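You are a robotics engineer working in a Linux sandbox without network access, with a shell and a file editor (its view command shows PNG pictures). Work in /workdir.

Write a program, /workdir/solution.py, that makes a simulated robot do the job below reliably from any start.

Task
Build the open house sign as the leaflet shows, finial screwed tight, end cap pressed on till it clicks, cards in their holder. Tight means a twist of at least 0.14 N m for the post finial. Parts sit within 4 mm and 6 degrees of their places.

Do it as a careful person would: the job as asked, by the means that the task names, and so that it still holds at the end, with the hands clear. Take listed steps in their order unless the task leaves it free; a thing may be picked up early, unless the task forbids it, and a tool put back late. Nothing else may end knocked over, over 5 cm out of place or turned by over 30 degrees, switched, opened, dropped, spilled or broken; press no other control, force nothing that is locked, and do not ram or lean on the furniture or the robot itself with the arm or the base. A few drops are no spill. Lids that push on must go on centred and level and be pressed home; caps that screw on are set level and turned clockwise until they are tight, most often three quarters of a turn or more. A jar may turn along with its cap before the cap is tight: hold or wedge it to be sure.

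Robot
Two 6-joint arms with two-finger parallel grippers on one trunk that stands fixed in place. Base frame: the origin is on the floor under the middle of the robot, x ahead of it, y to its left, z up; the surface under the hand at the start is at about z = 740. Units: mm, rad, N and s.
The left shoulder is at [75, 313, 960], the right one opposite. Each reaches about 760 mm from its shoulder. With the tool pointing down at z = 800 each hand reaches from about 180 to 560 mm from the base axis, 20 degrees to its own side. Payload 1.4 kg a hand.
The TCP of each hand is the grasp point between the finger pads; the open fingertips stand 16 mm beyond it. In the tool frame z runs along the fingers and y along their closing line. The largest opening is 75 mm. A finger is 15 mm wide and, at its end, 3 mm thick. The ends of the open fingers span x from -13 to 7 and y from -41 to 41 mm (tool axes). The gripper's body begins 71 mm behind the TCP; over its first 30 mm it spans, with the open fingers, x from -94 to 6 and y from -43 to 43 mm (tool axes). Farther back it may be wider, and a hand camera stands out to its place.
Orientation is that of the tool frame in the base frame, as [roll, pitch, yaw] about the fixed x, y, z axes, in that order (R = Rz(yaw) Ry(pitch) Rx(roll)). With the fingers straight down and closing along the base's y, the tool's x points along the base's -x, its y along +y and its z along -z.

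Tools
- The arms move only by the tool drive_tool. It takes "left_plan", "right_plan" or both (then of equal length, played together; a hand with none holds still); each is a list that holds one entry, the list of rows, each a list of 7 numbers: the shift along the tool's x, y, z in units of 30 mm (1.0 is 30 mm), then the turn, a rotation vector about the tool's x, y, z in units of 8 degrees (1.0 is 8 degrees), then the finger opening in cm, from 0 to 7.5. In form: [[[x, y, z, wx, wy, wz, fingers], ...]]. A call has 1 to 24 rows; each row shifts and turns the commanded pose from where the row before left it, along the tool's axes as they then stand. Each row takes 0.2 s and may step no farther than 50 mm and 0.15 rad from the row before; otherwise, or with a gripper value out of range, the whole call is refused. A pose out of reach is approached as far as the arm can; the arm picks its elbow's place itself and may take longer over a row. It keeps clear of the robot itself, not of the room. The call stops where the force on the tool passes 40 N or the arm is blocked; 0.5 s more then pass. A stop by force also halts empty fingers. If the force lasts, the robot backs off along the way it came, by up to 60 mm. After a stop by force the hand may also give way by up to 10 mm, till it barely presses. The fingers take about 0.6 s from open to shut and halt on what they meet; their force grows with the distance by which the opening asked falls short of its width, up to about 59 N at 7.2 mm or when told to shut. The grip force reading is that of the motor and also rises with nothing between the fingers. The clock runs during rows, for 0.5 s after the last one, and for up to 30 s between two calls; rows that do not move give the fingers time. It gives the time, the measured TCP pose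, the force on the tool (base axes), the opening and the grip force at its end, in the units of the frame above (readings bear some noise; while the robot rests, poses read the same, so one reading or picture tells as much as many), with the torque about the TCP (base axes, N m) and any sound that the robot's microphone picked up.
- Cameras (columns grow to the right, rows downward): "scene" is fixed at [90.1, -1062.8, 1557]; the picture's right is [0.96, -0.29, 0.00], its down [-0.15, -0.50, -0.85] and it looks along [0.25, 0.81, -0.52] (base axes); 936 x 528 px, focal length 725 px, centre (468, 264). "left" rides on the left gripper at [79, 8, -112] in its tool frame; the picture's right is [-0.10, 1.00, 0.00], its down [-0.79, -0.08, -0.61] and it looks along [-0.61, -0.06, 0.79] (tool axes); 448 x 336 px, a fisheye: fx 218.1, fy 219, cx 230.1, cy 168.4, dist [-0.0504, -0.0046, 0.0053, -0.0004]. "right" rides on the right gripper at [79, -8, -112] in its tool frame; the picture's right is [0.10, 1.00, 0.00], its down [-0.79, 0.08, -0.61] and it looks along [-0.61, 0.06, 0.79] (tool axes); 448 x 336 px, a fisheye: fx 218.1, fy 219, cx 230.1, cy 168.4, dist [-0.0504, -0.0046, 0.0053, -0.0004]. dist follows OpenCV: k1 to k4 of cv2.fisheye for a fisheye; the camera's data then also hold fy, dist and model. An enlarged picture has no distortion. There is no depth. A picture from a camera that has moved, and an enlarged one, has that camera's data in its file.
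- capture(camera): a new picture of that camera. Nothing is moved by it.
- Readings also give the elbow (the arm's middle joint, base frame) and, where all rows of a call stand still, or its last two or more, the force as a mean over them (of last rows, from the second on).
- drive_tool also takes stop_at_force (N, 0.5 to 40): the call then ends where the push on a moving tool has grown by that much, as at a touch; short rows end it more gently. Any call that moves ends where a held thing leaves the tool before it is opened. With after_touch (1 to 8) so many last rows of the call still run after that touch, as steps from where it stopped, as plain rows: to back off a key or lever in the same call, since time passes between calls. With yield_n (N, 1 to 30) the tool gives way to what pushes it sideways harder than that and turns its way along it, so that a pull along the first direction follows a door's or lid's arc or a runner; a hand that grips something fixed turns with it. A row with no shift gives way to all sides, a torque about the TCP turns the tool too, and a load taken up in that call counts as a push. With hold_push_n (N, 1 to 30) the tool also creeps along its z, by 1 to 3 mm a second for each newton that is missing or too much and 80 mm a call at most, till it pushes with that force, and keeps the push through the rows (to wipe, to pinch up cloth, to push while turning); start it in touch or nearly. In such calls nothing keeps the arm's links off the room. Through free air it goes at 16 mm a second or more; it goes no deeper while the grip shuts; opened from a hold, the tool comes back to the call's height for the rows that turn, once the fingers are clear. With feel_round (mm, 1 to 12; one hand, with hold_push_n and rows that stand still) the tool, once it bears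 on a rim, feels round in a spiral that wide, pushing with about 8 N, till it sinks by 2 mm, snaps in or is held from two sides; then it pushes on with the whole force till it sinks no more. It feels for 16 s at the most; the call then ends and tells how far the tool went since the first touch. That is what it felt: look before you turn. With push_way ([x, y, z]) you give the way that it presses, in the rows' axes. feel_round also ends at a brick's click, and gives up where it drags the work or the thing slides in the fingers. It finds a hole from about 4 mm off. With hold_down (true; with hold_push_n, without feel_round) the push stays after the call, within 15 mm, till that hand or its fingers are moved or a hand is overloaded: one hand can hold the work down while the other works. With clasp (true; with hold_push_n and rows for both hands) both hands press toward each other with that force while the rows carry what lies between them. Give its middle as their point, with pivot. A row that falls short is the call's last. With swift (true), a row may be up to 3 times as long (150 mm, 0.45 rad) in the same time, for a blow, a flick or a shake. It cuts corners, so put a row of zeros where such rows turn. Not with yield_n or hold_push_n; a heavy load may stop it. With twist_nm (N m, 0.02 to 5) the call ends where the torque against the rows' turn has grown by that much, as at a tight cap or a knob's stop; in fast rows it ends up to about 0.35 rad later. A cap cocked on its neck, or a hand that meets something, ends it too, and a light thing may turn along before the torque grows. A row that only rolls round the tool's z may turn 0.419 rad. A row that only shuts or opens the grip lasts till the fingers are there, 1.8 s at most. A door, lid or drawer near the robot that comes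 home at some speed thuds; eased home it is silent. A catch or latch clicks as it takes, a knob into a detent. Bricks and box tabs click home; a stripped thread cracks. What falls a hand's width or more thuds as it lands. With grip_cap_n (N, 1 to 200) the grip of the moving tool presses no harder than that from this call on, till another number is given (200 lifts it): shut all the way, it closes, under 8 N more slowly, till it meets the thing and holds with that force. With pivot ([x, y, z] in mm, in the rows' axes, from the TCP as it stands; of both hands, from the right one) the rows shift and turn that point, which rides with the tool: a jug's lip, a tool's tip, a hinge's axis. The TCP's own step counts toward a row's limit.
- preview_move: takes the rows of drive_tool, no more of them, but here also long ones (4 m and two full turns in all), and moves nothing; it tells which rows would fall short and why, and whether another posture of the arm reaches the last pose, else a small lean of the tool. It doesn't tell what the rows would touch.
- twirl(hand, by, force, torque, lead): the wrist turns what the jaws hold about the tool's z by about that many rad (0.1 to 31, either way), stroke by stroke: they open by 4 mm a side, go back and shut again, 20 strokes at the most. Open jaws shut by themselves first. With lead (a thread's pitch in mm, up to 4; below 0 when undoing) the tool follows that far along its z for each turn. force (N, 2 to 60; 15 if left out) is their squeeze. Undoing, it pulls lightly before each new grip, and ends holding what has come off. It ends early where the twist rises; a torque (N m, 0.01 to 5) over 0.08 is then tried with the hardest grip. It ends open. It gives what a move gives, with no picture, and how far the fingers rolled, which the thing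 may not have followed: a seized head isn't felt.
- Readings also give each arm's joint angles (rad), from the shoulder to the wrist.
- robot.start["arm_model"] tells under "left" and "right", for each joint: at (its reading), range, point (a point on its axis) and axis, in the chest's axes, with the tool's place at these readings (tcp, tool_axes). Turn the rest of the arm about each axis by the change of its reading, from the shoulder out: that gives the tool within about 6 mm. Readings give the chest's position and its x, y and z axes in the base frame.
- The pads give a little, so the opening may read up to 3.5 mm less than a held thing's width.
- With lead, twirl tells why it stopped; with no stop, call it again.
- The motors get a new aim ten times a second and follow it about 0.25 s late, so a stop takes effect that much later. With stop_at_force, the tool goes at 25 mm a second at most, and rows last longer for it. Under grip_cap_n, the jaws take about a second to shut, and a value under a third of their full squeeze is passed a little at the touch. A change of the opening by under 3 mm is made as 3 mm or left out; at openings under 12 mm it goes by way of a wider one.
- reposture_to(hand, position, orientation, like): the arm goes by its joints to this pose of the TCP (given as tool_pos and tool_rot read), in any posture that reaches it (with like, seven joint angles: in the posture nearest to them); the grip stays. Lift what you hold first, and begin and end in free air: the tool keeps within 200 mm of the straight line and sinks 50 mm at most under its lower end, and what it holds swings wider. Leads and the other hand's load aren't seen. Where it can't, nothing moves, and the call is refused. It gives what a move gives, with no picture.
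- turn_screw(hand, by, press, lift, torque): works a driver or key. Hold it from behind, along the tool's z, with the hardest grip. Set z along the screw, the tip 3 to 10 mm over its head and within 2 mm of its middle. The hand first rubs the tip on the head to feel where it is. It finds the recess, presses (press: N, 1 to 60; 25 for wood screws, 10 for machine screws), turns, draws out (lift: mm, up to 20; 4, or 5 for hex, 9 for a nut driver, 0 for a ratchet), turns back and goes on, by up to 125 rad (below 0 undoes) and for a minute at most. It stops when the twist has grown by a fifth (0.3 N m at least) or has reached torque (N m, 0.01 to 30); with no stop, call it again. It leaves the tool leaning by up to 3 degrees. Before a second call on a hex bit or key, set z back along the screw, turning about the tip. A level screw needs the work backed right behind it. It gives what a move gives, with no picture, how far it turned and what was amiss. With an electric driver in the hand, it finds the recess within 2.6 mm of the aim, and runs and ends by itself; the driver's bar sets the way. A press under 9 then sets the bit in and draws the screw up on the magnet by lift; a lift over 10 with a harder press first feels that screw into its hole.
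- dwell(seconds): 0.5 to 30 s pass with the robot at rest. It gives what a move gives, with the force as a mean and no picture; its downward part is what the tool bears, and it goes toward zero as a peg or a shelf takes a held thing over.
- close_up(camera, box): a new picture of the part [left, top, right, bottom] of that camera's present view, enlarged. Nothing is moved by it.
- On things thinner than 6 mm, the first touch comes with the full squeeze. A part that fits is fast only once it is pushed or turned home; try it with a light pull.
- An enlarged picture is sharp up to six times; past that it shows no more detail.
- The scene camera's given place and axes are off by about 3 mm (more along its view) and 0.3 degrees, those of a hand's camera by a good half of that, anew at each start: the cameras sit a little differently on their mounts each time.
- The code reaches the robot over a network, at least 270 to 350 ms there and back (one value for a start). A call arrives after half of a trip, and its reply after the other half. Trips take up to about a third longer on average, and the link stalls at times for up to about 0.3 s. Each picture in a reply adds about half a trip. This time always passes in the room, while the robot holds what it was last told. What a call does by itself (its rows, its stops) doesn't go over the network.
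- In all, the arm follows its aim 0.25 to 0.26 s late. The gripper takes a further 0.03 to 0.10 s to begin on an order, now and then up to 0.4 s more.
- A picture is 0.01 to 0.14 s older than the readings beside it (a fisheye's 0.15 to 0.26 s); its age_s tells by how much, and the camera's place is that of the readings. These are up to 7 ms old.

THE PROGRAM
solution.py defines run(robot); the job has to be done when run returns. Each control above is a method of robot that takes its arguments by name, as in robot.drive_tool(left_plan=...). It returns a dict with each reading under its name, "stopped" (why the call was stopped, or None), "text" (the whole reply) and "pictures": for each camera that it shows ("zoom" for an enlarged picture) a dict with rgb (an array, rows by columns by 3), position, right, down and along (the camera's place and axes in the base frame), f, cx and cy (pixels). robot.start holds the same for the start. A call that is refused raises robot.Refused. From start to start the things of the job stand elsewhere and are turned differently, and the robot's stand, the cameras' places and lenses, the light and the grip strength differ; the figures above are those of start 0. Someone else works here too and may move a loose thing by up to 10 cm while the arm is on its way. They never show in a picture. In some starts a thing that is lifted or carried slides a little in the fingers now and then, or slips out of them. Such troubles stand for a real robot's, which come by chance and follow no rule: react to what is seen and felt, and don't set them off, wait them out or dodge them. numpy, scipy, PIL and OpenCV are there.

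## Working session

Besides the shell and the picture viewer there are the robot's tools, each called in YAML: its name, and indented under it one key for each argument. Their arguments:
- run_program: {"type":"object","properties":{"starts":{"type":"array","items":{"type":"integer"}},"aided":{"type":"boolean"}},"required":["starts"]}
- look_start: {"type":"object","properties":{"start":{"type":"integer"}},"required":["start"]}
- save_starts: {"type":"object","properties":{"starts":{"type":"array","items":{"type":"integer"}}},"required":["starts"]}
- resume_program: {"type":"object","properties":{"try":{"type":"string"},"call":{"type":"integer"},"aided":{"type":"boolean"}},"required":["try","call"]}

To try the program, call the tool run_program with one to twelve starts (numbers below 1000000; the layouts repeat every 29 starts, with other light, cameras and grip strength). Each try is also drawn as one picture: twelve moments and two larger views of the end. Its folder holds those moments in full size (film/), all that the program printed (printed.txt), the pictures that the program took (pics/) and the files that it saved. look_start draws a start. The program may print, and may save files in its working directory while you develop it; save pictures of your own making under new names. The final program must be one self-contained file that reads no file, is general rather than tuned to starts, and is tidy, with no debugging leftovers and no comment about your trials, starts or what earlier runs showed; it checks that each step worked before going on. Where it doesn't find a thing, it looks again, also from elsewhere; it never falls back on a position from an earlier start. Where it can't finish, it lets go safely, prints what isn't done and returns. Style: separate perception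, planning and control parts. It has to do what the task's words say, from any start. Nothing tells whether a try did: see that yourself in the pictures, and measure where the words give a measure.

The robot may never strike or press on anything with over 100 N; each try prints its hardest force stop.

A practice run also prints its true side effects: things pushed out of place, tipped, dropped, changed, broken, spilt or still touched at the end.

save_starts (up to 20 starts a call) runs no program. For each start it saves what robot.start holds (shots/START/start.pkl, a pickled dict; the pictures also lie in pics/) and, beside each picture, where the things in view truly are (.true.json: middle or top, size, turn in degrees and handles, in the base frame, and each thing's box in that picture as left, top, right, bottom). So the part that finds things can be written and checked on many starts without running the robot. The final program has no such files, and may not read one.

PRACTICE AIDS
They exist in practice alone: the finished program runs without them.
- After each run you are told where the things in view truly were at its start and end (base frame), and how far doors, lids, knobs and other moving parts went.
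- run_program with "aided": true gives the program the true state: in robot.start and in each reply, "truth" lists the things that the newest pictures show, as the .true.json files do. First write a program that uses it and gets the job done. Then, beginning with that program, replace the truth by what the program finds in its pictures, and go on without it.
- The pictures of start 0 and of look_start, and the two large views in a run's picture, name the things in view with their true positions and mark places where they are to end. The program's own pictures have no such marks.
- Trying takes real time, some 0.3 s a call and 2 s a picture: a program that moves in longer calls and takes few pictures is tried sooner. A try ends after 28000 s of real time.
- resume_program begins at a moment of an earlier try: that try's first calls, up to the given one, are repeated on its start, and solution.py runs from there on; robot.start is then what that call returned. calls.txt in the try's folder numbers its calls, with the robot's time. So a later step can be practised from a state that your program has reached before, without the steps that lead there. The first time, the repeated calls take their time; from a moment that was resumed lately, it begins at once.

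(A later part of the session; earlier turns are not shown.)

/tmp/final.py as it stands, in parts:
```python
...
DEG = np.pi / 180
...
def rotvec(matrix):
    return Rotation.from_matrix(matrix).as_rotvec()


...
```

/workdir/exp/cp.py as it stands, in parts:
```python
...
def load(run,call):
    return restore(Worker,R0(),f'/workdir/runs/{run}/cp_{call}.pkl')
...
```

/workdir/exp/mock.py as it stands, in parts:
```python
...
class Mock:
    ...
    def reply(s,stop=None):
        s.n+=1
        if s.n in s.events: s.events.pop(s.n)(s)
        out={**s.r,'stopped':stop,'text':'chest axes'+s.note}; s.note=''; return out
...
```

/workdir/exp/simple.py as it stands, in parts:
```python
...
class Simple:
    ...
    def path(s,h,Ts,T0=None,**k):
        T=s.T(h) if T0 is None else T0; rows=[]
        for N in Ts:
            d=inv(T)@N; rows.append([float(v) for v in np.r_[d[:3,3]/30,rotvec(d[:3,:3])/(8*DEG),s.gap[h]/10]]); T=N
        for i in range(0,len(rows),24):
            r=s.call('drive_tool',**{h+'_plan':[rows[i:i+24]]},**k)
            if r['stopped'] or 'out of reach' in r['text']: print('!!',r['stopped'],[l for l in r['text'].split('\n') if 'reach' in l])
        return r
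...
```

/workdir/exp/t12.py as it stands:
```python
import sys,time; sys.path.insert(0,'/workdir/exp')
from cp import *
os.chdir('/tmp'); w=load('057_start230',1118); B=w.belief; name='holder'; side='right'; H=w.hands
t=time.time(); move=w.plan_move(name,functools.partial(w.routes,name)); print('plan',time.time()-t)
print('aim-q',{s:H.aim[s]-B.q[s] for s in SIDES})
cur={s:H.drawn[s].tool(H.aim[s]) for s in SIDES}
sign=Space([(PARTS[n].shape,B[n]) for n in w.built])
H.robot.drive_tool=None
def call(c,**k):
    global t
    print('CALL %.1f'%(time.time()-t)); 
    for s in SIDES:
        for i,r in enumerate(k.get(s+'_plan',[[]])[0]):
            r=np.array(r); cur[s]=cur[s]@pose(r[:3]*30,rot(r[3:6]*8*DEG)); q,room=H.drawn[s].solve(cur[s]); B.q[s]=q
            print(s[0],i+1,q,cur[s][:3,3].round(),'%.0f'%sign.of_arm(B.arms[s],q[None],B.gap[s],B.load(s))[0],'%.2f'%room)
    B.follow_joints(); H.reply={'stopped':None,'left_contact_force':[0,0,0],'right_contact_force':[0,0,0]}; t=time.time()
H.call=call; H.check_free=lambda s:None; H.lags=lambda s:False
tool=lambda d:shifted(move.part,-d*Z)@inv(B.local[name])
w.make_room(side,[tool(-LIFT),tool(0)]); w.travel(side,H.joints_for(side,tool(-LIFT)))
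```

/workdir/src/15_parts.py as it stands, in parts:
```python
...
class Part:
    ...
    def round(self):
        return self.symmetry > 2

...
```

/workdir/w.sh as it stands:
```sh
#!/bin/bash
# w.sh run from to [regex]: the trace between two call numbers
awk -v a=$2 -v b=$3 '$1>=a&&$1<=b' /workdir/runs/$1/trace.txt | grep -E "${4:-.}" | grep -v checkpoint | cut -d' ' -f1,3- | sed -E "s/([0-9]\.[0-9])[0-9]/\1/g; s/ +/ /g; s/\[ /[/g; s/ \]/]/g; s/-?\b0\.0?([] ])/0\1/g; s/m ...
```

```bash
cd /workdir && cat > exp/t13.py <<'E'
import sys,time; sys.path.insert(0,'/workdir/exp')
from cp import *
os.chdir('/tmp')
for c in (1118,1122):
    w=load('057_start230',c); B=w.belief
    print(c,B.gap,B.parent.get('holder'))
    for n in ('base','post','arm','rider','finial','cap','holder','rack','right','left'): print(n,B[n][:3,3].round(), (rotvec(B[n][:3,:3])/DEG).round())
    print(w.hands.reply['text'][:900])
E
python3 exp/t13.py; python3 exp/t12.py 2>&1 | cut -c1-120 | head -15; ./w.sh 057_start230 1124 1215 'TEXT|TROUBLE|UNSURE' | cut -c1-200 | head -20; tail -40 runs/057_start230/printed.txt | cut -c1-300 | tail -8
```

```text
1118 {'left': 75.0, 'right': 25.3} right
base [ 462. -184.  740.] [   0.    0. -108.]
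post [ 511. -111.  752.] [   0.    0. -107.]
arm [ 506. -129.  924.] [   2.    1. -108.]
rider [ 479. -211.  913.] [   2.    1. -108.]
finial [ 511. -112.  952.] [   0.    1. -167.]
cap [ 447. -305.  903.] [ 85.  60. -81.]
holder [ 487. -444.  763.] [ -0.  -1. 113.]
rack [466.  70. 740.] [  0.  -0. -94.]
right [ 494. -462.  784.] [ 98. 150.   1.]
left [ 337. -189.  978.] [-63. 111. -67.]
time_s: 0.0
left_tool_pos: [304.3, 384.4, 962.4]
left_tool_rot: [3.135, -0.009, -3.133]
left_contact_force: [0.1, 0.4, -0.2]
left_torque: [-0.02, 0.02, -0.01]
left_finger_gap: 75.0
left_grip_force: 0.1
left_joint angles: [-0.283, 0.115, 0.0, 1.775, 1.257, 1.58, -0.274]
left_elbow: [108.1, 314.1, 1221.9]
right_tool_pos: [193.6, -521.5, 963.1]
right_tool_rot: [-3.133, -0.004, 3.131]
right_contact_force: [-0.1, -1.0, -0.6]
right_torque: [-0.05, 0.0, -0.04]
right_finger_gap: 75.0
right_grip_force: 0.0
right_joint angles: [-0.89, 0.045, 0.0, 1.847, 1.246, 1.58, -0.88]
right_elbow: [80.1, -325.0, 1224.1]
chest position: [0.1, -0.0, 959.9]
chest axes: [[1.0, -0.0004, 0.0], [0.0004, 1.0, 0.0], [0.0, 0.0, 1.0]]
1122 {'left': 75.0, 'right': 25.3} right
base [ 462. -184.  740.] [   0.    0. -108.]
post [ 511. -111.  752.] [   0.    0. -107.]
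arm [ 506. -129.  924.] [   2.    1. -108.]
rider [ 479. -211.  913.] [   2.    1. -108.]
finial [ 511. -112.  952.] [   0.    1. -167.]
cap [ 447. -305.  903.] [ 85.  60. -81.]
holder [ 295. -147.  842.] [ -10.    7. -121.]
rack [466.  70. 740.] [  0.  -0. -94.]
right [ 309. -130.  861.] [  84. -150.   -9.]
left [ 279.  381. 1159.] [-24. 137.   7.]
time_s: 0.0
left_tool_pos: [304.3, 384.4, 962.4]
left_tool_rot: [3.135, -0.009, -3.133]
left_contact_force: [0.1, 0.4, -0.2]
left_torque: [-0.02, 0.02, -0.01]
left_finger_gap: 75.0
left_grip_force: 0.1
left_joint angles: [-0.283, 0.115, 0.0, 1.775, 1.257, 1.58, -0.274]
left_elbow: [108.1, 314.1, 1221.9]
right_tool_pos: [193.6, -521.5, 963.1]
right_tool_rot: [-3.133, -0.004, 3.131]
right_contact_force: [-0.1, -1.0, -0.6]
right_torque: [-0.05, 0.0, -0.04]
right_finger_gap: 75.0
right_grip_force: 0.0
right_joint angles: [-0.89, 0.045, 0.0, 1.847, 1.246, 1.58, -0.88]
right_elbow: [80.1, -325.0, 1224.1]
chest position: [0.1, -0.0, 959.9]
chest axes: [[1.0, -0.0004, 0.0], [0.0004, 1.0, 0.0], [0.0, 0.0, 1.0]]
plan 1.1239087581634521
aim-q {'left': array([-0.  ,  0.01,  0.  , -0.02,  0.01, -0.01]), 'right': array([ 0.  , -0.  ,  0.  ,  0.01,  0.01,  0.
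CALL 1.2
l 1 [-1.07  0.4   0.23 -0.04  0.61 -1.73] [ 377. -160.  984.] 25 0.33
l 2 [-1.01  0.36  0.22  0.02  0.58 -1.65] [ 399. -136.  992.] 25 0.41
l 3 [-0.94  0.33  0.2   0.08  0.55 -1.57] [ 418. -110. 1001.] 25 0.49
l 4 [-0.88  0.29  0.19  0.15  0.52 -1.49] [ 435.  -82. 1009.] 25 0.57
l 5 [-0.81  0.26  0.17  0.21  0.5  -1.42] [ 450.  -53. 1017.] 25 0.64
l 6 [-0.75  0.23  0.16  0.27  0.47 -1.34] [ 461.  -23. 1026.] 25 0.72
l 7 [-0.69  0.19  0.14  0.34  0.44 -1.26] [ 470.    7. 1034.] 25 0.80
l 8 [-0.62  0.16  0.13  0.4   0.41 -1.18] [ 477.   39. 1043.] 25 0.87
l 9 [-0.56  0.12  0.11  0.46  0.39 -1.1 ] [ 480.   70. 1051.] 25 0.85
l 10 [-0.49  0.09  0.1   0.53  0.36 -1.02] [ 480.  101. 1060.] 25 0.84
l 11 [-0.43  0.06  0.08  0.59  0.33 -0.94] [ 478.  132. 1068.] 25 0.82
l 12 [-0.36  0.02  0.07  0.65  0.3  -0.86] [ 473.  163. 1077.] 25 0.81
1124 TEXT drive_tool stops so far: 1 the hardest at 40 N
1125 TEXT reposture_to stops so far: 1 the hardest at 40 N
1126 TEXT drive_tool stops so far: 1 the hardest at 40 N
1127 TEXT reposture_to stops so far: 1 the hardest at 40 N
1128 TEXT drive_tool stops so far: 1 the hardest at 40 N
1129 TEXT drive_tool stops so far: 1 the hardest at 40 N
1141 UNSURE 0 [base rack leaflet cards]
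1142 TEXT drive_tool stops so far: 1 the hardest at 40 N
1143 TEXT drive_tool stops so far: 1 the hardest at 40 N
1155 UNSURE 1 [base rack leaflet cards]
1156 TEXT drive_tool stops so far: 1 the hardest at 40 N
1168 UNSURE 2 [base rack leaflet cards]
1169 TEXT drive_tool stops so far: 1 the hardest at 40 N
1170 TEXT drive_tool stops so far: 1 the hardest at 40 N
1182 UNSURE 3 [base rack leaflet cards]
1183 TEXT drive_tool stops so far: 1 the hardest at 40 N
1184 TEXT drive_tool stops so far: 1 the hardest at 40 N
1196 UNSURE 4 [base rack leaflet cards]
1197 TEXT drive_tool stops so far: 1 the hardest at 40 N
1209 UNSURE 5 [base rack leaflet cards]
At the arm: the right hand can't reach that far.
At the holder: a move was stopped: stopped in row 19 (right hand): the force on the tool passed its limit at 40 N (the readings are from after the stop); the commanded pose is now the measured one.
At the holder: the base isn't found.
At the holder: the base isn't found.
At the holder: the base isn't found.
At the holder: the base isn't found.
At the holder: the base isn't found.
At the holder: the base isn't found.
```

```bash
cd /workdir && grep -n -E "rider|turn |height|heard" runs/057_start231/trace.txt | grep -v "^[0-9]*: *[0-9.]* *[0-9.]* *[0-9]* *#" | cut -c1-190 | sed -n 1,90p; grep -n '"rider"' -B1 -A6 src/15_parts.py | head -50
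```

```text
5:15 23s UNSURE 0 ['base', 'rack', 'leaflet', 'panel', 'rider', 'holder', 'arm', 'post', 'cards', 'finial', 'cap', 'peg']
10:28 49s UNSURE 1 ['base', 'rack', 'leaflet', 'panel', 'rider', 'holder', 'arm', 'post', 'cards', 'finial', 'cap', 'peg']
20:43 93s fit#13 rider n247 f71 w50 moved 0.6mm 0.2deg
41:57 137s SURVEYED ['base 6mm 1deg', 'bench', 'rack 8mm 0deg', 'panel 8mm 0deg', 'rider 7mm 1deg', 'leaflet 10mm 1deg', 'holder 6mm 1deg', 'arm 4mm 1deg', 'post 6mm 0deg', 'cards 10mm 0deg'
177:220 590s fit#68 rider n162 f69 w51 moved 0.5mm 0.2deg
476:565 1351s TEXT drive_tool heard: snap
492:584 1387s MOVE rider take right 10.6 9.97  
494:589 1399s fit#187 rider n157 f69 w42 moved 3.1mm 0.1deg
499:594 1403s fit#189 rider n109 f69 w34 moved 2.7mm 0.5deg
503:601 1412s fit#191 rider n328 f69 w45 moved 1.4mm 0.6deg
505:601 1412s checkpoint rider take
506:601 1412s MOVE rider place right 0.41 inf  
507:604 1426s checkpoint rider lined up
509:608 1430s fit#193 rider n307 f63 w47 moved 1.9mm 0.3deg
514:615 1439s fit#195 rider n282 f62 w47 moved 0.1mm 0.2deg
520:622 1454s fit#197 rider n162 f57 w36 moved 0.4mm 0.2deg
522:622 1454s ENTERED rider 0
525:627 1463s fit#199 rider n166 f57 w38 moved 0.1mm 0.2deg
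529:634 1472s fit#201 rider n271 f66 w56 moved 0.0mm 0.0deg
530:634 1472s SIGN {'rider': '0.1/0.7'} true po+1.0 ar+0.0 pa-2.2 ri-0.5z929
531:634 1473s checkpoint rider place
532:634 1473s PLACED rider 0.06 0.72 0.44
536:639 1480s fit#205 rider n265 f67 w36 moved 0.1mm 0.1deg
537:639 1481s SIGN {'arm': '-0.1/2.4', 'panel': '-1.8/0.5', 'rider': '0.1/0.8'} true po+1.0 ar+0.0 pa-2.2 ri-0.5z929
538:639 1481s checkpoint rider installed
582:696 1603s height 6.24 ['3.4', '4.6', '0.1'] true po+1.0 ar+3.0 pa+4.8 ri+1.5z937 LEAN [ 2.  0. 11.] 858.0
587:704 1611s height 6.3 ['3.3', '4.7', '0.0'] true po+1.0 ar+3.0 pa+4.8 ri+1.5z937 LEAN [ 2.  0. 11.] 858.0
592:714 1623s height 6.06 ['3.2', '4.7', '0.0'] true po+1.0 ar+3.0 pa+4.8 ri+1.5z937 LEAN [ 2.  0. 11.] 858.0
594:721 1633s height 6.28 ['3.4', '4.7', '-0.0'] true po+1.0 ar+3.0 pa+4.8 ri+1.5z937 LEAN [ 2.  0. 11.] 858.0
595:725 1653s turn 1 100.0 0  LEAN [ 2.  0. 11.] 858.0 po+1.0 ar+3.0 pa+3.8 ri+1.5z937
596:732 1680s turn 2 100.0 0  LEAN [ 2.  0. 11.] 858.0 po+1.0 ar+3.0 pa+3.8 ri+1.5z937
597:739 1706s turn 3 100.0 0  LEAN [ 2.  0. 10.] 858.0 po+1.0 ar+3.0 pa+3.8 ri+1.5z937
599:747 1719s height 5.33 ['3.1', '5.0', '-0.1'] true po+1.0 ar+3.0 pa+4.8 ri+1.5z937 LEAN [ 2.  0. 10.] 858.0
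600:751 1738s turn 4 100.0 0  LEAN [ 2.  0. 10.] 858.0 po+1.0 ar+3.0 pa+4.8 ri+1.5z937
601:758 1762s turn 5 100.0 0  LEAN [ 2.  0. 10.] 858.0 po+1.0 ar+3.0 pa+4.8 ri+1.5z937
602:765 1788s turn 6 100.0 0  LEAN [ 2.  1. 10.] 858.0 po+1.0 ar+3.0 pa+4.8 ri+1.5z937
604:773 1800s height 4.5 ['3.3', '5.0', '-0.1'] true po+1.0 ar+3.0 pa+4.8 ri+1.5z937 LEAN [ 2.  0. 10.] 858.0
605:777 1820s turn 7 100.0 0  LEAN [2. 0. 9.] 858.0 po+1.0 ar+3.0 pa+4.8 ri+2.5z937
606:784 1848s turn 8 100.0 0  LEAN [2. 1. 9.] 858.0 po+1.0 ar+3.0 pa+4.8 ri+2.5z937
607:791 1874s turn 9 100.0 0  LEAN [2. 0. 9.] 858.0 po+1.0 ar+3.0 pa+4.8 ri+2.5z937
609:799 1885s height 3.85 ['3.2', '5.2', '-0.2'] true po+1.0 ar+3.0 pa+4.8 ri+2.5z937 LEAN [2. 0. 9.] 858.0
610:803 1906s turn 10 100.0 0  LEAN [2. 1. 9.] 858.0 po+1.0 ar+3.0 pa+4.8 ri+2.5z937
611:810 1932s turn 11 100.0 0  LEAN [2. 0. 8.] 858.0 po+1.0 ar+3.0 pa+4.8 ri+1.5z937
612:817 1959s turn 12 100.0 0  LEAN [2. 1. 8.] 858.0 po+1.0 ar+3.0 pa+4.8 ri+1.5z937
614:825 1972s height 3.09 ['3.3', '5.0', '-0.3'] true po+1.0 ar+3.0 pa+4.8 ri+1.5z937 LEAN [2. 0. 8.] 858.0
615:828 1992s turn 13 100.0 0  
616:834 2019s turn 14 100.0 0  
617:840 2047s turn 15 100.0 0  
619:848 2059s height 2.2 ['3.6', '4.7', '-0.3'] true po+1.0 ar+3.0 pa+4.8 ri+1.5z937 LEAN [2. 0. 7.] 858.0
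620:851 2079s turn 16 100.0 0  
621:857 2105s turn 17 100.0 0  
622:863 2132s turn 18 100.0 0  
624:871 2145s height 1.49 ['3.6', '4.7', '-0.3'] true po+1.0 ar+3.0 pa+4.8 ri+1.5z937 LEAN [2. 0. 7.] 858.0
625:874 2163s turn 19 100.0 0  
626:880 2196s turn 20 100.0 0  
627:886 2230s turn 21 100.0 0  
629:894 2244s height 0.84 ['3.6', '4.6', '-0.3'] true po+1.0 ar+3.0 pa+4.8 ri+1.5z937 LEAN [2. 0. 6.] 858.0
631:897 2255s turn 22 13.33 1 and): the torque grew by the amount 
632:902 2281s turn 23 100.0 0  
633:908 2316s turn 24 100.0 0  
635:916 2330s height 0.41 ['3.6', '4.5', '-0.3'] true po+1.0 ar+3.0 pa+4.8 ri+1.5z937 LEAN [ 2. -1.  5.] 858.0
636:919 2359s turn 25 100.0 0  
638:925 2381s turn 26 6.67 1 nd): the torque grew by the amount  
640:930 2393s turn 27 6.67 2 nd): the torque grew by the amount  
641:931 2396s TEXT drive_tool heard: thud
643:937 2403s height 0.09 ['3.8', '4.4', '-0.4'] true po+1.0 ar+3.0 pa+4.8 LEAN [2. 0. 5.] 858.0
653:949 2419s fit#243 rider n264 f33 w4 moved 1.3mm 0.3deg
654:949 2419s SIGN {'arm': '4.3/2.5', 'panel': '4.0/0.5', 'cap': '0.1/0.5', 'rider': '-0.4/3.9'} true po+1.0 ar+3.0 pa+4.8
656:954 2427s fit#245 rider n358 f35 w7 moved 0.6mm 0.2deg
657:954 2428s SIGN {'rider': '-0.3/5.6'} true po+1.0 ar+3.0 pa+4.8
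659:960 2436s fit#247 rider n342 f31 w7 moved 0.1mm 0.4deg
660:960 2436s SIGN {'rider': '-0.3/5.9'} true po+1.0 ar+3.0 pa+4.8
661:960 2436s TROUBLE the rider isn't seen on the sign
677:987 2474s fit#259 rider n249 f5 w4 moved 0.7mm 0.4deg
678:989 2476s fit#260 rider n167 f24 w8 p18 moved 0.5mm 0.6deg
679:989 2476s fit#261 rider n203 f24 w7 p16 moved 1.9mm 3.9deg
680:989 2476s fit#262 rider n186 f24 w8 p23 moved 0.8mm 1.9deg
681:989 2476s fit#263 rider n214 f22 w7 p9 moved 1.8mm 1.7deg
682:989 2476s fit#264 rider n193 f24 w9 p19 moved 2.1mm 2.0deg
683:991 2478s fit#265 rider n126 f19 w9 p9 moved 1.1mm 0.9deg
684:993 2487s twins rider ['81+24', '80+24', '80-20', '80-17']
685:993 2487s fit#266 rider n220 f80 w45 p86 moved 0.0mm 0.0deg
686:995 2489s twins rider ['85-20', '86-20', '85+24', '86+27']
687:995 2489s fit#267 rider n187 f86 w57 p97 moved 0.0mm 0.0deg
688:997 2492s fit#268 rider n189 f19 w8 p90 moved 0.0mm 0.0deg
689:997 2492s FIND rider 0 0.78 off 8mm 180deg
719:1029 2551s MOVE rider take right 27.77 12.99 2.0 
721:1033 2565s fit#282 rider n245 f76 w51 moved 1.1mm 0.2deg
726:1038 2569s fit#284 rider n263 f64 w43 moved 1.7mm 0.3deg
730:1044 2577s fit#286 rider n277 f63 w37 moved 1.3mm 0.9deg
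98-                    "arm", pose((186, 0, -14), ON_END.T), -X, 10, bite=-1),
99:        "rider": Part(rider, RED, 1, (UPRIGHT, ON_SIDE, ON_SIDE.T, INVERTED),
100-                      [((x, 0, 22), Y, 5, abs(x) / 60) for x in (-32, -16, 0, 16, 32)]
101-                      + [((x, y, 16), Z, 32, 2) for x in (-25, 25) for y in (-4, 4)],
102-                      "arm", pose((86.5, 0, -8)), -Z, 8, corner=(42, 2.5, 0), inset=(0, 2.5, 0),
103-                      steady=(4,), yaws=(-200, -20), footing=8),
104-        "finial": Part(finial, WHITE, 24, (rot(X * 93 * DEG), UPRIGHT), [((0, 0, 9), Y, 32, 0), ((0, 0, 28), Y, 30, 2)],
105-                       "post", pose((0, 0, 200)), -Z, 11, steady=(1, 0), bite=1.2),
--
120-PLAY = {"post": spread(0.2, 0.6), "arm": spread((1, 0.2, 0.2), 0.6), "peg": spread(0.2, 1),
121:        "panel": spread((2.5, 2, 0.2), (1.2, 0.2, 0.6)), "cap": spread(0.1, 0.3), "rider": spread((1, 0.2, 0.2), (3, 0.3, 0.3)),
122-        "finial": spread(0.1, 0.3), "holder": spread(0.4, 0.4), "cards": spread(0.6, (2, 0.3, 0.7))}
123-# Patches with print or an opening, which tell apart poses that have the same outline.
124-MARKS = {"post": [((x, -12, 146), (x, 12, 177)) for x in (-14, 14)],
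125-         "arm": [((45, -6, 0), (128, 6, 0)), ((-47, -6, 0), (-32, 6, 0))],
126:         "rider": [((-35, y, 20), (35, y, 27.5)) for y in (-2.5, 2.5)],
127-         "holder": [((-43, -11, 28), (43, 11, 28))],
128-         "cards": [((-38, y, 29), (38, y, 46)) for y in (-6.5, 6.5)],
129-         "cap": []}
130:RACK_SLOTS = {"panel": pose((0, 41.5, 4)), "rider": pose((-26, 0, 8))}
131-TABLE = (Shape().solid(corners((-400, -1500, 0), (1500, 1500, TABLE_TOP)), GREEN), pose())
132-
133-
134-def is_same_place(name, one, other, mm, degrees):
135-    """Whether two poses of a part are alike at its middle, but for turns that leave it the same."""
136-    middle = pose(PARTS[name].shape.middle)
```

```bash
cd /workdir && ./w.sh 057_start231 639 697 | cut -c1-200
```

```text
639 #202 base++++++ n1504 f67 w57 0.2mm 0.1deg
639 #203 arm n224 f78 w59 0.2mm 0.1deg
639 #204 panel n296 f57 w36 0.2mm 0.1deg
639 #205 rider n265 f67 w36 0.1mm 0.1deg
639 SIGN {arm: -0.1/2.4 panel: -1.8/0.5 rider: 0.1/0.8} true po+1.0 ar+0 pa-2.2 ri-0.5z929
639 MOVE finial take right 7.5 1.5 
643 #206 base++++++ n129 f81 w52 0.8mm 0.2deg
643 #207 finial n204 f68 w46 1.3mm 0.2deg
644 steer -30.0 [1.1 -0.3 1.4] [0.1 -0.1 0.3]
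645 steer -16 [0.3 -1. -0.7] [0 0 0.3]
646 steer -6 [0.7 -0.7 -0.7] [-0.1 -0.1 0.3]
648 #208 base++++++ n126 f67 w46 1.6mm 0.1deg
648 #209 finial n201 f60 w48 0.3mm 0.2deg
649 steer 0 [0.5 -0.3 -0.2] [-0.3 -0.2 0.2]
650 gap 28.9 32
654 #210 base++++++ n129 f78 w52 1.3mm 0.2deg
654 #211 finial n235 f62 w50 0.6mm 0.7deg
654 held [1.0 0.1 -0.2 -0.1 0.7 0.4]
654 MOVE finial place right 4.9 inf 
662 #212 base++++++ n1183 f62 w42 1.0mm 0.1deg
662 #213 finial n222 f51 w38 0.6mm 0.2deg
662 seen -13.6 [-2.6 -2.0 0] [0 0 0]
664 steer -11.0 [-0.9 -0.8 2.1] [0 0 0]
665 steer -8.0 [-1.3 -0.3 -2.4] [-0.3 0.4 0]
669 #214 base++++++ n1133 f64 w50 0.6mm 0.1deg
669 #215 finial n229 f51 w41 0.0mm 0.2deg
669 seen -6.1 [-1.0 -0.6 0] [-0.3 0.2 -0.1]
670 steer -5.0 [-1.0 0.7 0.5] [-0.2 0 0]
671 steer -2.5 [0 0.5 0.5] [-0.2 0 0]
672 press 3.0 1 0 -> 4.5 [0.5 -1.0 0] [-0.1 0.1 -0.1] [-3.9 -2.2 1.5]
676 #216 base++++++ n1005 f53 w50 3.3mm 0.4deg
676 #217 finial n227 f50 w38 0.6mm 0.4deg
676 seen 4.8 [-0.2 0 0] [0 -0.1 -0.7]
676 ENTERED finial 0
677 press 6.0 2.5 0 -> 5.7 [0 0.4 0] [0 0 -0.1] [-0.9 -2.4 6.2]
681 #218 base++++++ n1013 f59 w50 1.5mm 0.8deg
681 #219 finial n221 f50 w40 0.1mm 0.4deg
681 seen 4.8 [-0.2 0 0] [-0.4 -0.1 -1.1]
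682 released at 6.8 1.1 0.4
688 #220 base+++++++ n1337 f57 w50 0.2mm 0.0deg
```

```bash
cd /workdir && cat exp/shake.py; python3 exp/shake.py 057 | cut -c1-250; python3 exp/shake.py 056 | cut -c1-250; cat exp/t3.py
```

```text
import glob,re,sys
for d in sorted(glob.glob('runs/%s*'%sys.argv[1])):
    try: L=open(d+'/trace.txt').read().split('\n')
    except: continue
    seq=[];cur=None
    for l in L:
        if ' stroke ' in l: cur=[l.split(' ',3)[3],[],0,0]; seq.append(cur)
        elif cur and ' height ' in l:
            m={k:float(v) for k,v in re.findall(r'(po|ar|pa|ri)([+-][\d.]+)',l.split('true')[-1])}; cur[1].append(m)
        elif cur and ' turn ' in l: cur[2]+=1
        elif cur and 'thud' in l: cur[3]+=1
        elif cur and ('checkpoint' in l or 'SIGN' in l): cur=None
    for s in seq:
        if not s[1]: continue
        f=lambda k:(lambda v:'%4.1f'%(max(v)-min(v)) if v else '  - ')([m[k] for m in s[1] if k in m])
        n=int(d.split('start')[1])
        print(d[5:].replace('start',''),'L%d'%(n%29),re.sub(r'\s+',' ',s[0]),'n',s[2],'ar',f('ar'),'pa',f('pa'),'ri',f('ri'),'THUD'*s[3])
057_224 L21 left 4.27 100.0 [-0.98 -0. -0.17 9. ] n 27 ar  2.0 pa  1.3 ri  1.9 
057_225 L22 left 4.34 100.0 [-0.98 -0. -0.17 9. ] n 27 ar  0.8 pa  1.4 ri  2.3 
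057_226 L23 left 4.3 100.0 [-0.94 -0. -0.34 9. ] n 28 ar  0.0 pa  1.0 ri  2.0 
057_227 L24 left 4.21 110.0 [-0.87 -0. -0.5 9. ] n 20 ar  0.0 pa  0.0 ri  0.0 
057_228 L25 left 4.43 100.0 [-1. 0. 0. 9.] n 27 ar  1.0 pa  1.0 ri  1.0 
057_229 L26 left 4.3 100.0 [-0.94 -0. -0.34 9. ] n 25 ar  1.0 pa  1.0 ri  0.0 
057_230 L27 left 4.28 110.0 [-1. -0. -0. 9.] n 23 ar  3.2 pa  9.8 ri  2.2 
057_231 L28 left 4.27 100.0 [-0.94 -0. -0.34 9. ] n 27 ar  0.0 pa  0.0 ri  1.0 THUD
057_231 L28 left 5.34 100.0 [-0.98 -0. -0.17 9. ] n 3 ar  0.0 pa  0.0 ri  0.0 
057_232 L0 left 4.29 110.0 [-0.87 -0. -0.5 9. ] n 3 ar  3.0 pa  6.0 ri  2.0 
057_232 L0 left 4.39 110.0 [-0.87 -0. -0.5 9. ] n 21 ar  0.0 pa  0.0 ri  1.0 
057_233 L1 left 4.57 110.0 [-1. -0. -0. 9.] n 24 ar  1.0 pa  0.0 ri  2.0 
057_234 L2 left 4.54 100.0 [-1. -0. -0. 9.] n 25 ar  1.5 pa  1.0 ri  1.0 
057_235 L3 left 4.26 110.0 [-0.87 -0. -0.5 9. ] n 22 ar  1.0 pa  2.0 ri  2.0 
056_212 L9 left 4.27 100.0 [-0.98 -0. -0.17 9. ] n 28 ar  1.2 pa  1.1 ri  1.1 
056_213 L10 left 4.28 100.0 [-0.94 -0. -0.34 9. ] n 28 ar  2.0 pa  1.0 ri  1.0 
056_214 L11 left 4.29 110.0 [-0.87 -0. -0.5 9. ] n 3 ar  3.0 pa  5.0 ri  0.0 
056_214 L11 left 4.39 110.0 [-0.87 -0. -0.5 9. ] n 19 ar  0.0 pa  1.0 ri  1.0 
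056_215 L12 left 4.29 100.0 [-0.94 -0. -0.34 9. ] n 30 ar  1.0 pa  1.0 ri  2.0 
056_216 L13 left 4.36 100.0 [-1. 0. 0. 9.] n 27 ar  1.1 pa  2.0 ri  2.0 
056_217 L14 left 4.29 100.0 [-0.94 -0. -0.34 9. ] n 27 ar  1.0 pa  0.0 ri  1.0 
056_218 L15 left 4.02 120.0 [-0.87 -0. -0.5 9. ] n 18 ar  1.0 pa  1.0 ri  1.0 
056_219 L16 left 4.3 100.0 [-0.94 -0. -0.34 9. ] n 28 ar  0.5 pa  1.3 ri  0.3 
056_220 L17 left 4.32 110.0 [-0.87 -0. -0.5 9. ] n 22 ar  3.0 pa  5.0 ri  3.0 
056_221 L18 left 4.51 100.0 [-0.94 -0. -0.34 9. ] n 27 ar  0.5 pa  0.9 ri  2.6 
056_222 L19 left 4.34 100.0 [-0.98 -0. -0.17 9. ] n 3 ar  0.6 pa  1.9 ri  0.9 
056_222 L19 left 4.39 100.0 [-0.98 -0. -0.17 9. ] n 24 ar  1.4 pa  1.0 ri  1.1 
056_223 L20 left 3.97 120.0 [-0.87 -0. -0.5 9. ] n 19 ar  3.0 pa  4.0 ri  2.0 
import sys; sys.path.insert(0,'/workdir/exp')
from cp import *
run=sys.argv[1]; ims=[]
for c in map(int,sys.argv[2:]):
    try: im=pic(run,c)['rgb']
    except ValueError: continue
    im=cv2.resize(im,None,fx=448/im.shape[1],fy=448/im.shape[1],interpolation=cv2.INTER_AREA); im=np.ascontiguousarray(np.pad(im,((0,448-len(im)),(0,0),(0,0)))); cv2.putText(im,str(c),(5,20),0,.7,(255,255,0),2); ims.append(im)
while len(ims)%4: ims.append(0*ims[0])
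cv2.imwrite('/workdir/v/a.png',cv2.resize(np.vstack([np.hstack(ims[k:k+4]) for k in range(0,len(ims),4)])[...,::-1],None,fx=.8,fy=.8,interpolation=cv2.INTER_AREA))
```

```bash
cd /workdir && awk '$1>=682 && $1<=697' runs/057_start231/trace.txt | cut -c1-200; sed -n '655,697p' runs/057_start231/calls.txt | awk '{printf "%s:%s ",$1,$4}'; ls runs/057_start231/pics | grep png | awk -F_ '$1>=0' | wc -l; grep -n "def pic" -A12 exp/cp.py;  python3 exp/t3.py 057_start231 660 667 674 679 685 687 691 693 694 695 696 692
```

```text
682 1578s released at 6.83 1.1 0.41
688 1585s fit#220 base+++++++ n1337 f57 w50 moved 0.2mm 0.0deg
688 1587s fit#221 finial n297 f62 w50 moved 0.0mm 0.0deg
688 1587s SIGN {'finial': '6.2/0.1'} true po+1.0 ar+3.0 pa+4.8 ri+1.5z937
688 1587s checkpoint finial place
688 1587s PLACED finial 6.25 0.09 0.18
688 1588s stroke left 4.27 100.0 [-0.94 -0.   -0.34  9.  ]
696 1603s fit#222 base+++++++ n1686 f63 w58 moved 2.9mm 0.4deg
696 1603s height 6.24 ['3.4', '4.6', '0.1'] true po+1.0 ar+3.0 pa+4.8 ri+1.5z937 LEAN [ 2.  0. 11.] 858.0
697 1604s steer -30.0 [-1.97  0.59  0.84] [0.1  0.05 0.19]
655:drive_tool 656:drive_tool 657:drive_tool 658:drive_tool 659:capture 660:close_up 661:capture 662:close_up 663:drive_tool 664:drive_tool 665:drive_tool 666:capture 667:close_up 668:capture 669:close_up 670:drive_tool 671:drive_tool 672:drive_tool 673:capture 674:close_up 675:capture 676:close_up 677:drive_tool 678:capture 679:close_up 680:capture 681:close_up 682:drive_tool 683:drive_tool 684:drive_tool 685:capture 686:close_up 687:capture 688:close_up 689:drive_tool 690:drive_tool 691:drive_tool 692:capture 693:close_up 694:capture 695:close_up 696:close_up 697:drive_tool 700
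10:def pic(run,call):
11-    calls=[int(l.split()[0]) for l in open(f'/workdir/runs/{run}/calls.txt') if 'capture' in l or 'close_up' in l]
12-    fs=sorted(glob.glob(f'/workdir/runs/{run}/pics/*.png'),key=lambda f:int(os.path.basename(f).split('_')[0]))
13-    f=fs[len(fs)-len(calls)+calls.index(call)]
14-    return {**json.load(open(f[:-3]+'json')),'rgb':np.array(Image.open(f).convert('RGB'))}
15-def show(B,views,names,out='/workdir/v/a.png',sc=.6):
16-    cv2.imwrite(out,cv2.resize(np.hstack([overlay(B,v,names) for v in views])[...,::-1],None,fx=sc,fy=sc,interpolation=cv2.INTER_AREA))
17-def views_at(w,run,call,cams):
18-    return [w.eyes.view_of(c,Picture(pic(run,call+k),np.median(w.eyes.tones[c],0))) for k,c in enumerate(cams)]
19-def last_views(w,run,call):
20-    kinds={int(l.split()[0]):l.split()[3] for l in open(f'/workdir/runs/{run}/calls.txt') if l.split()[0].isdigit()}
21-    out=[]
22-    while kinds[call] in('capture','close_up'):
```

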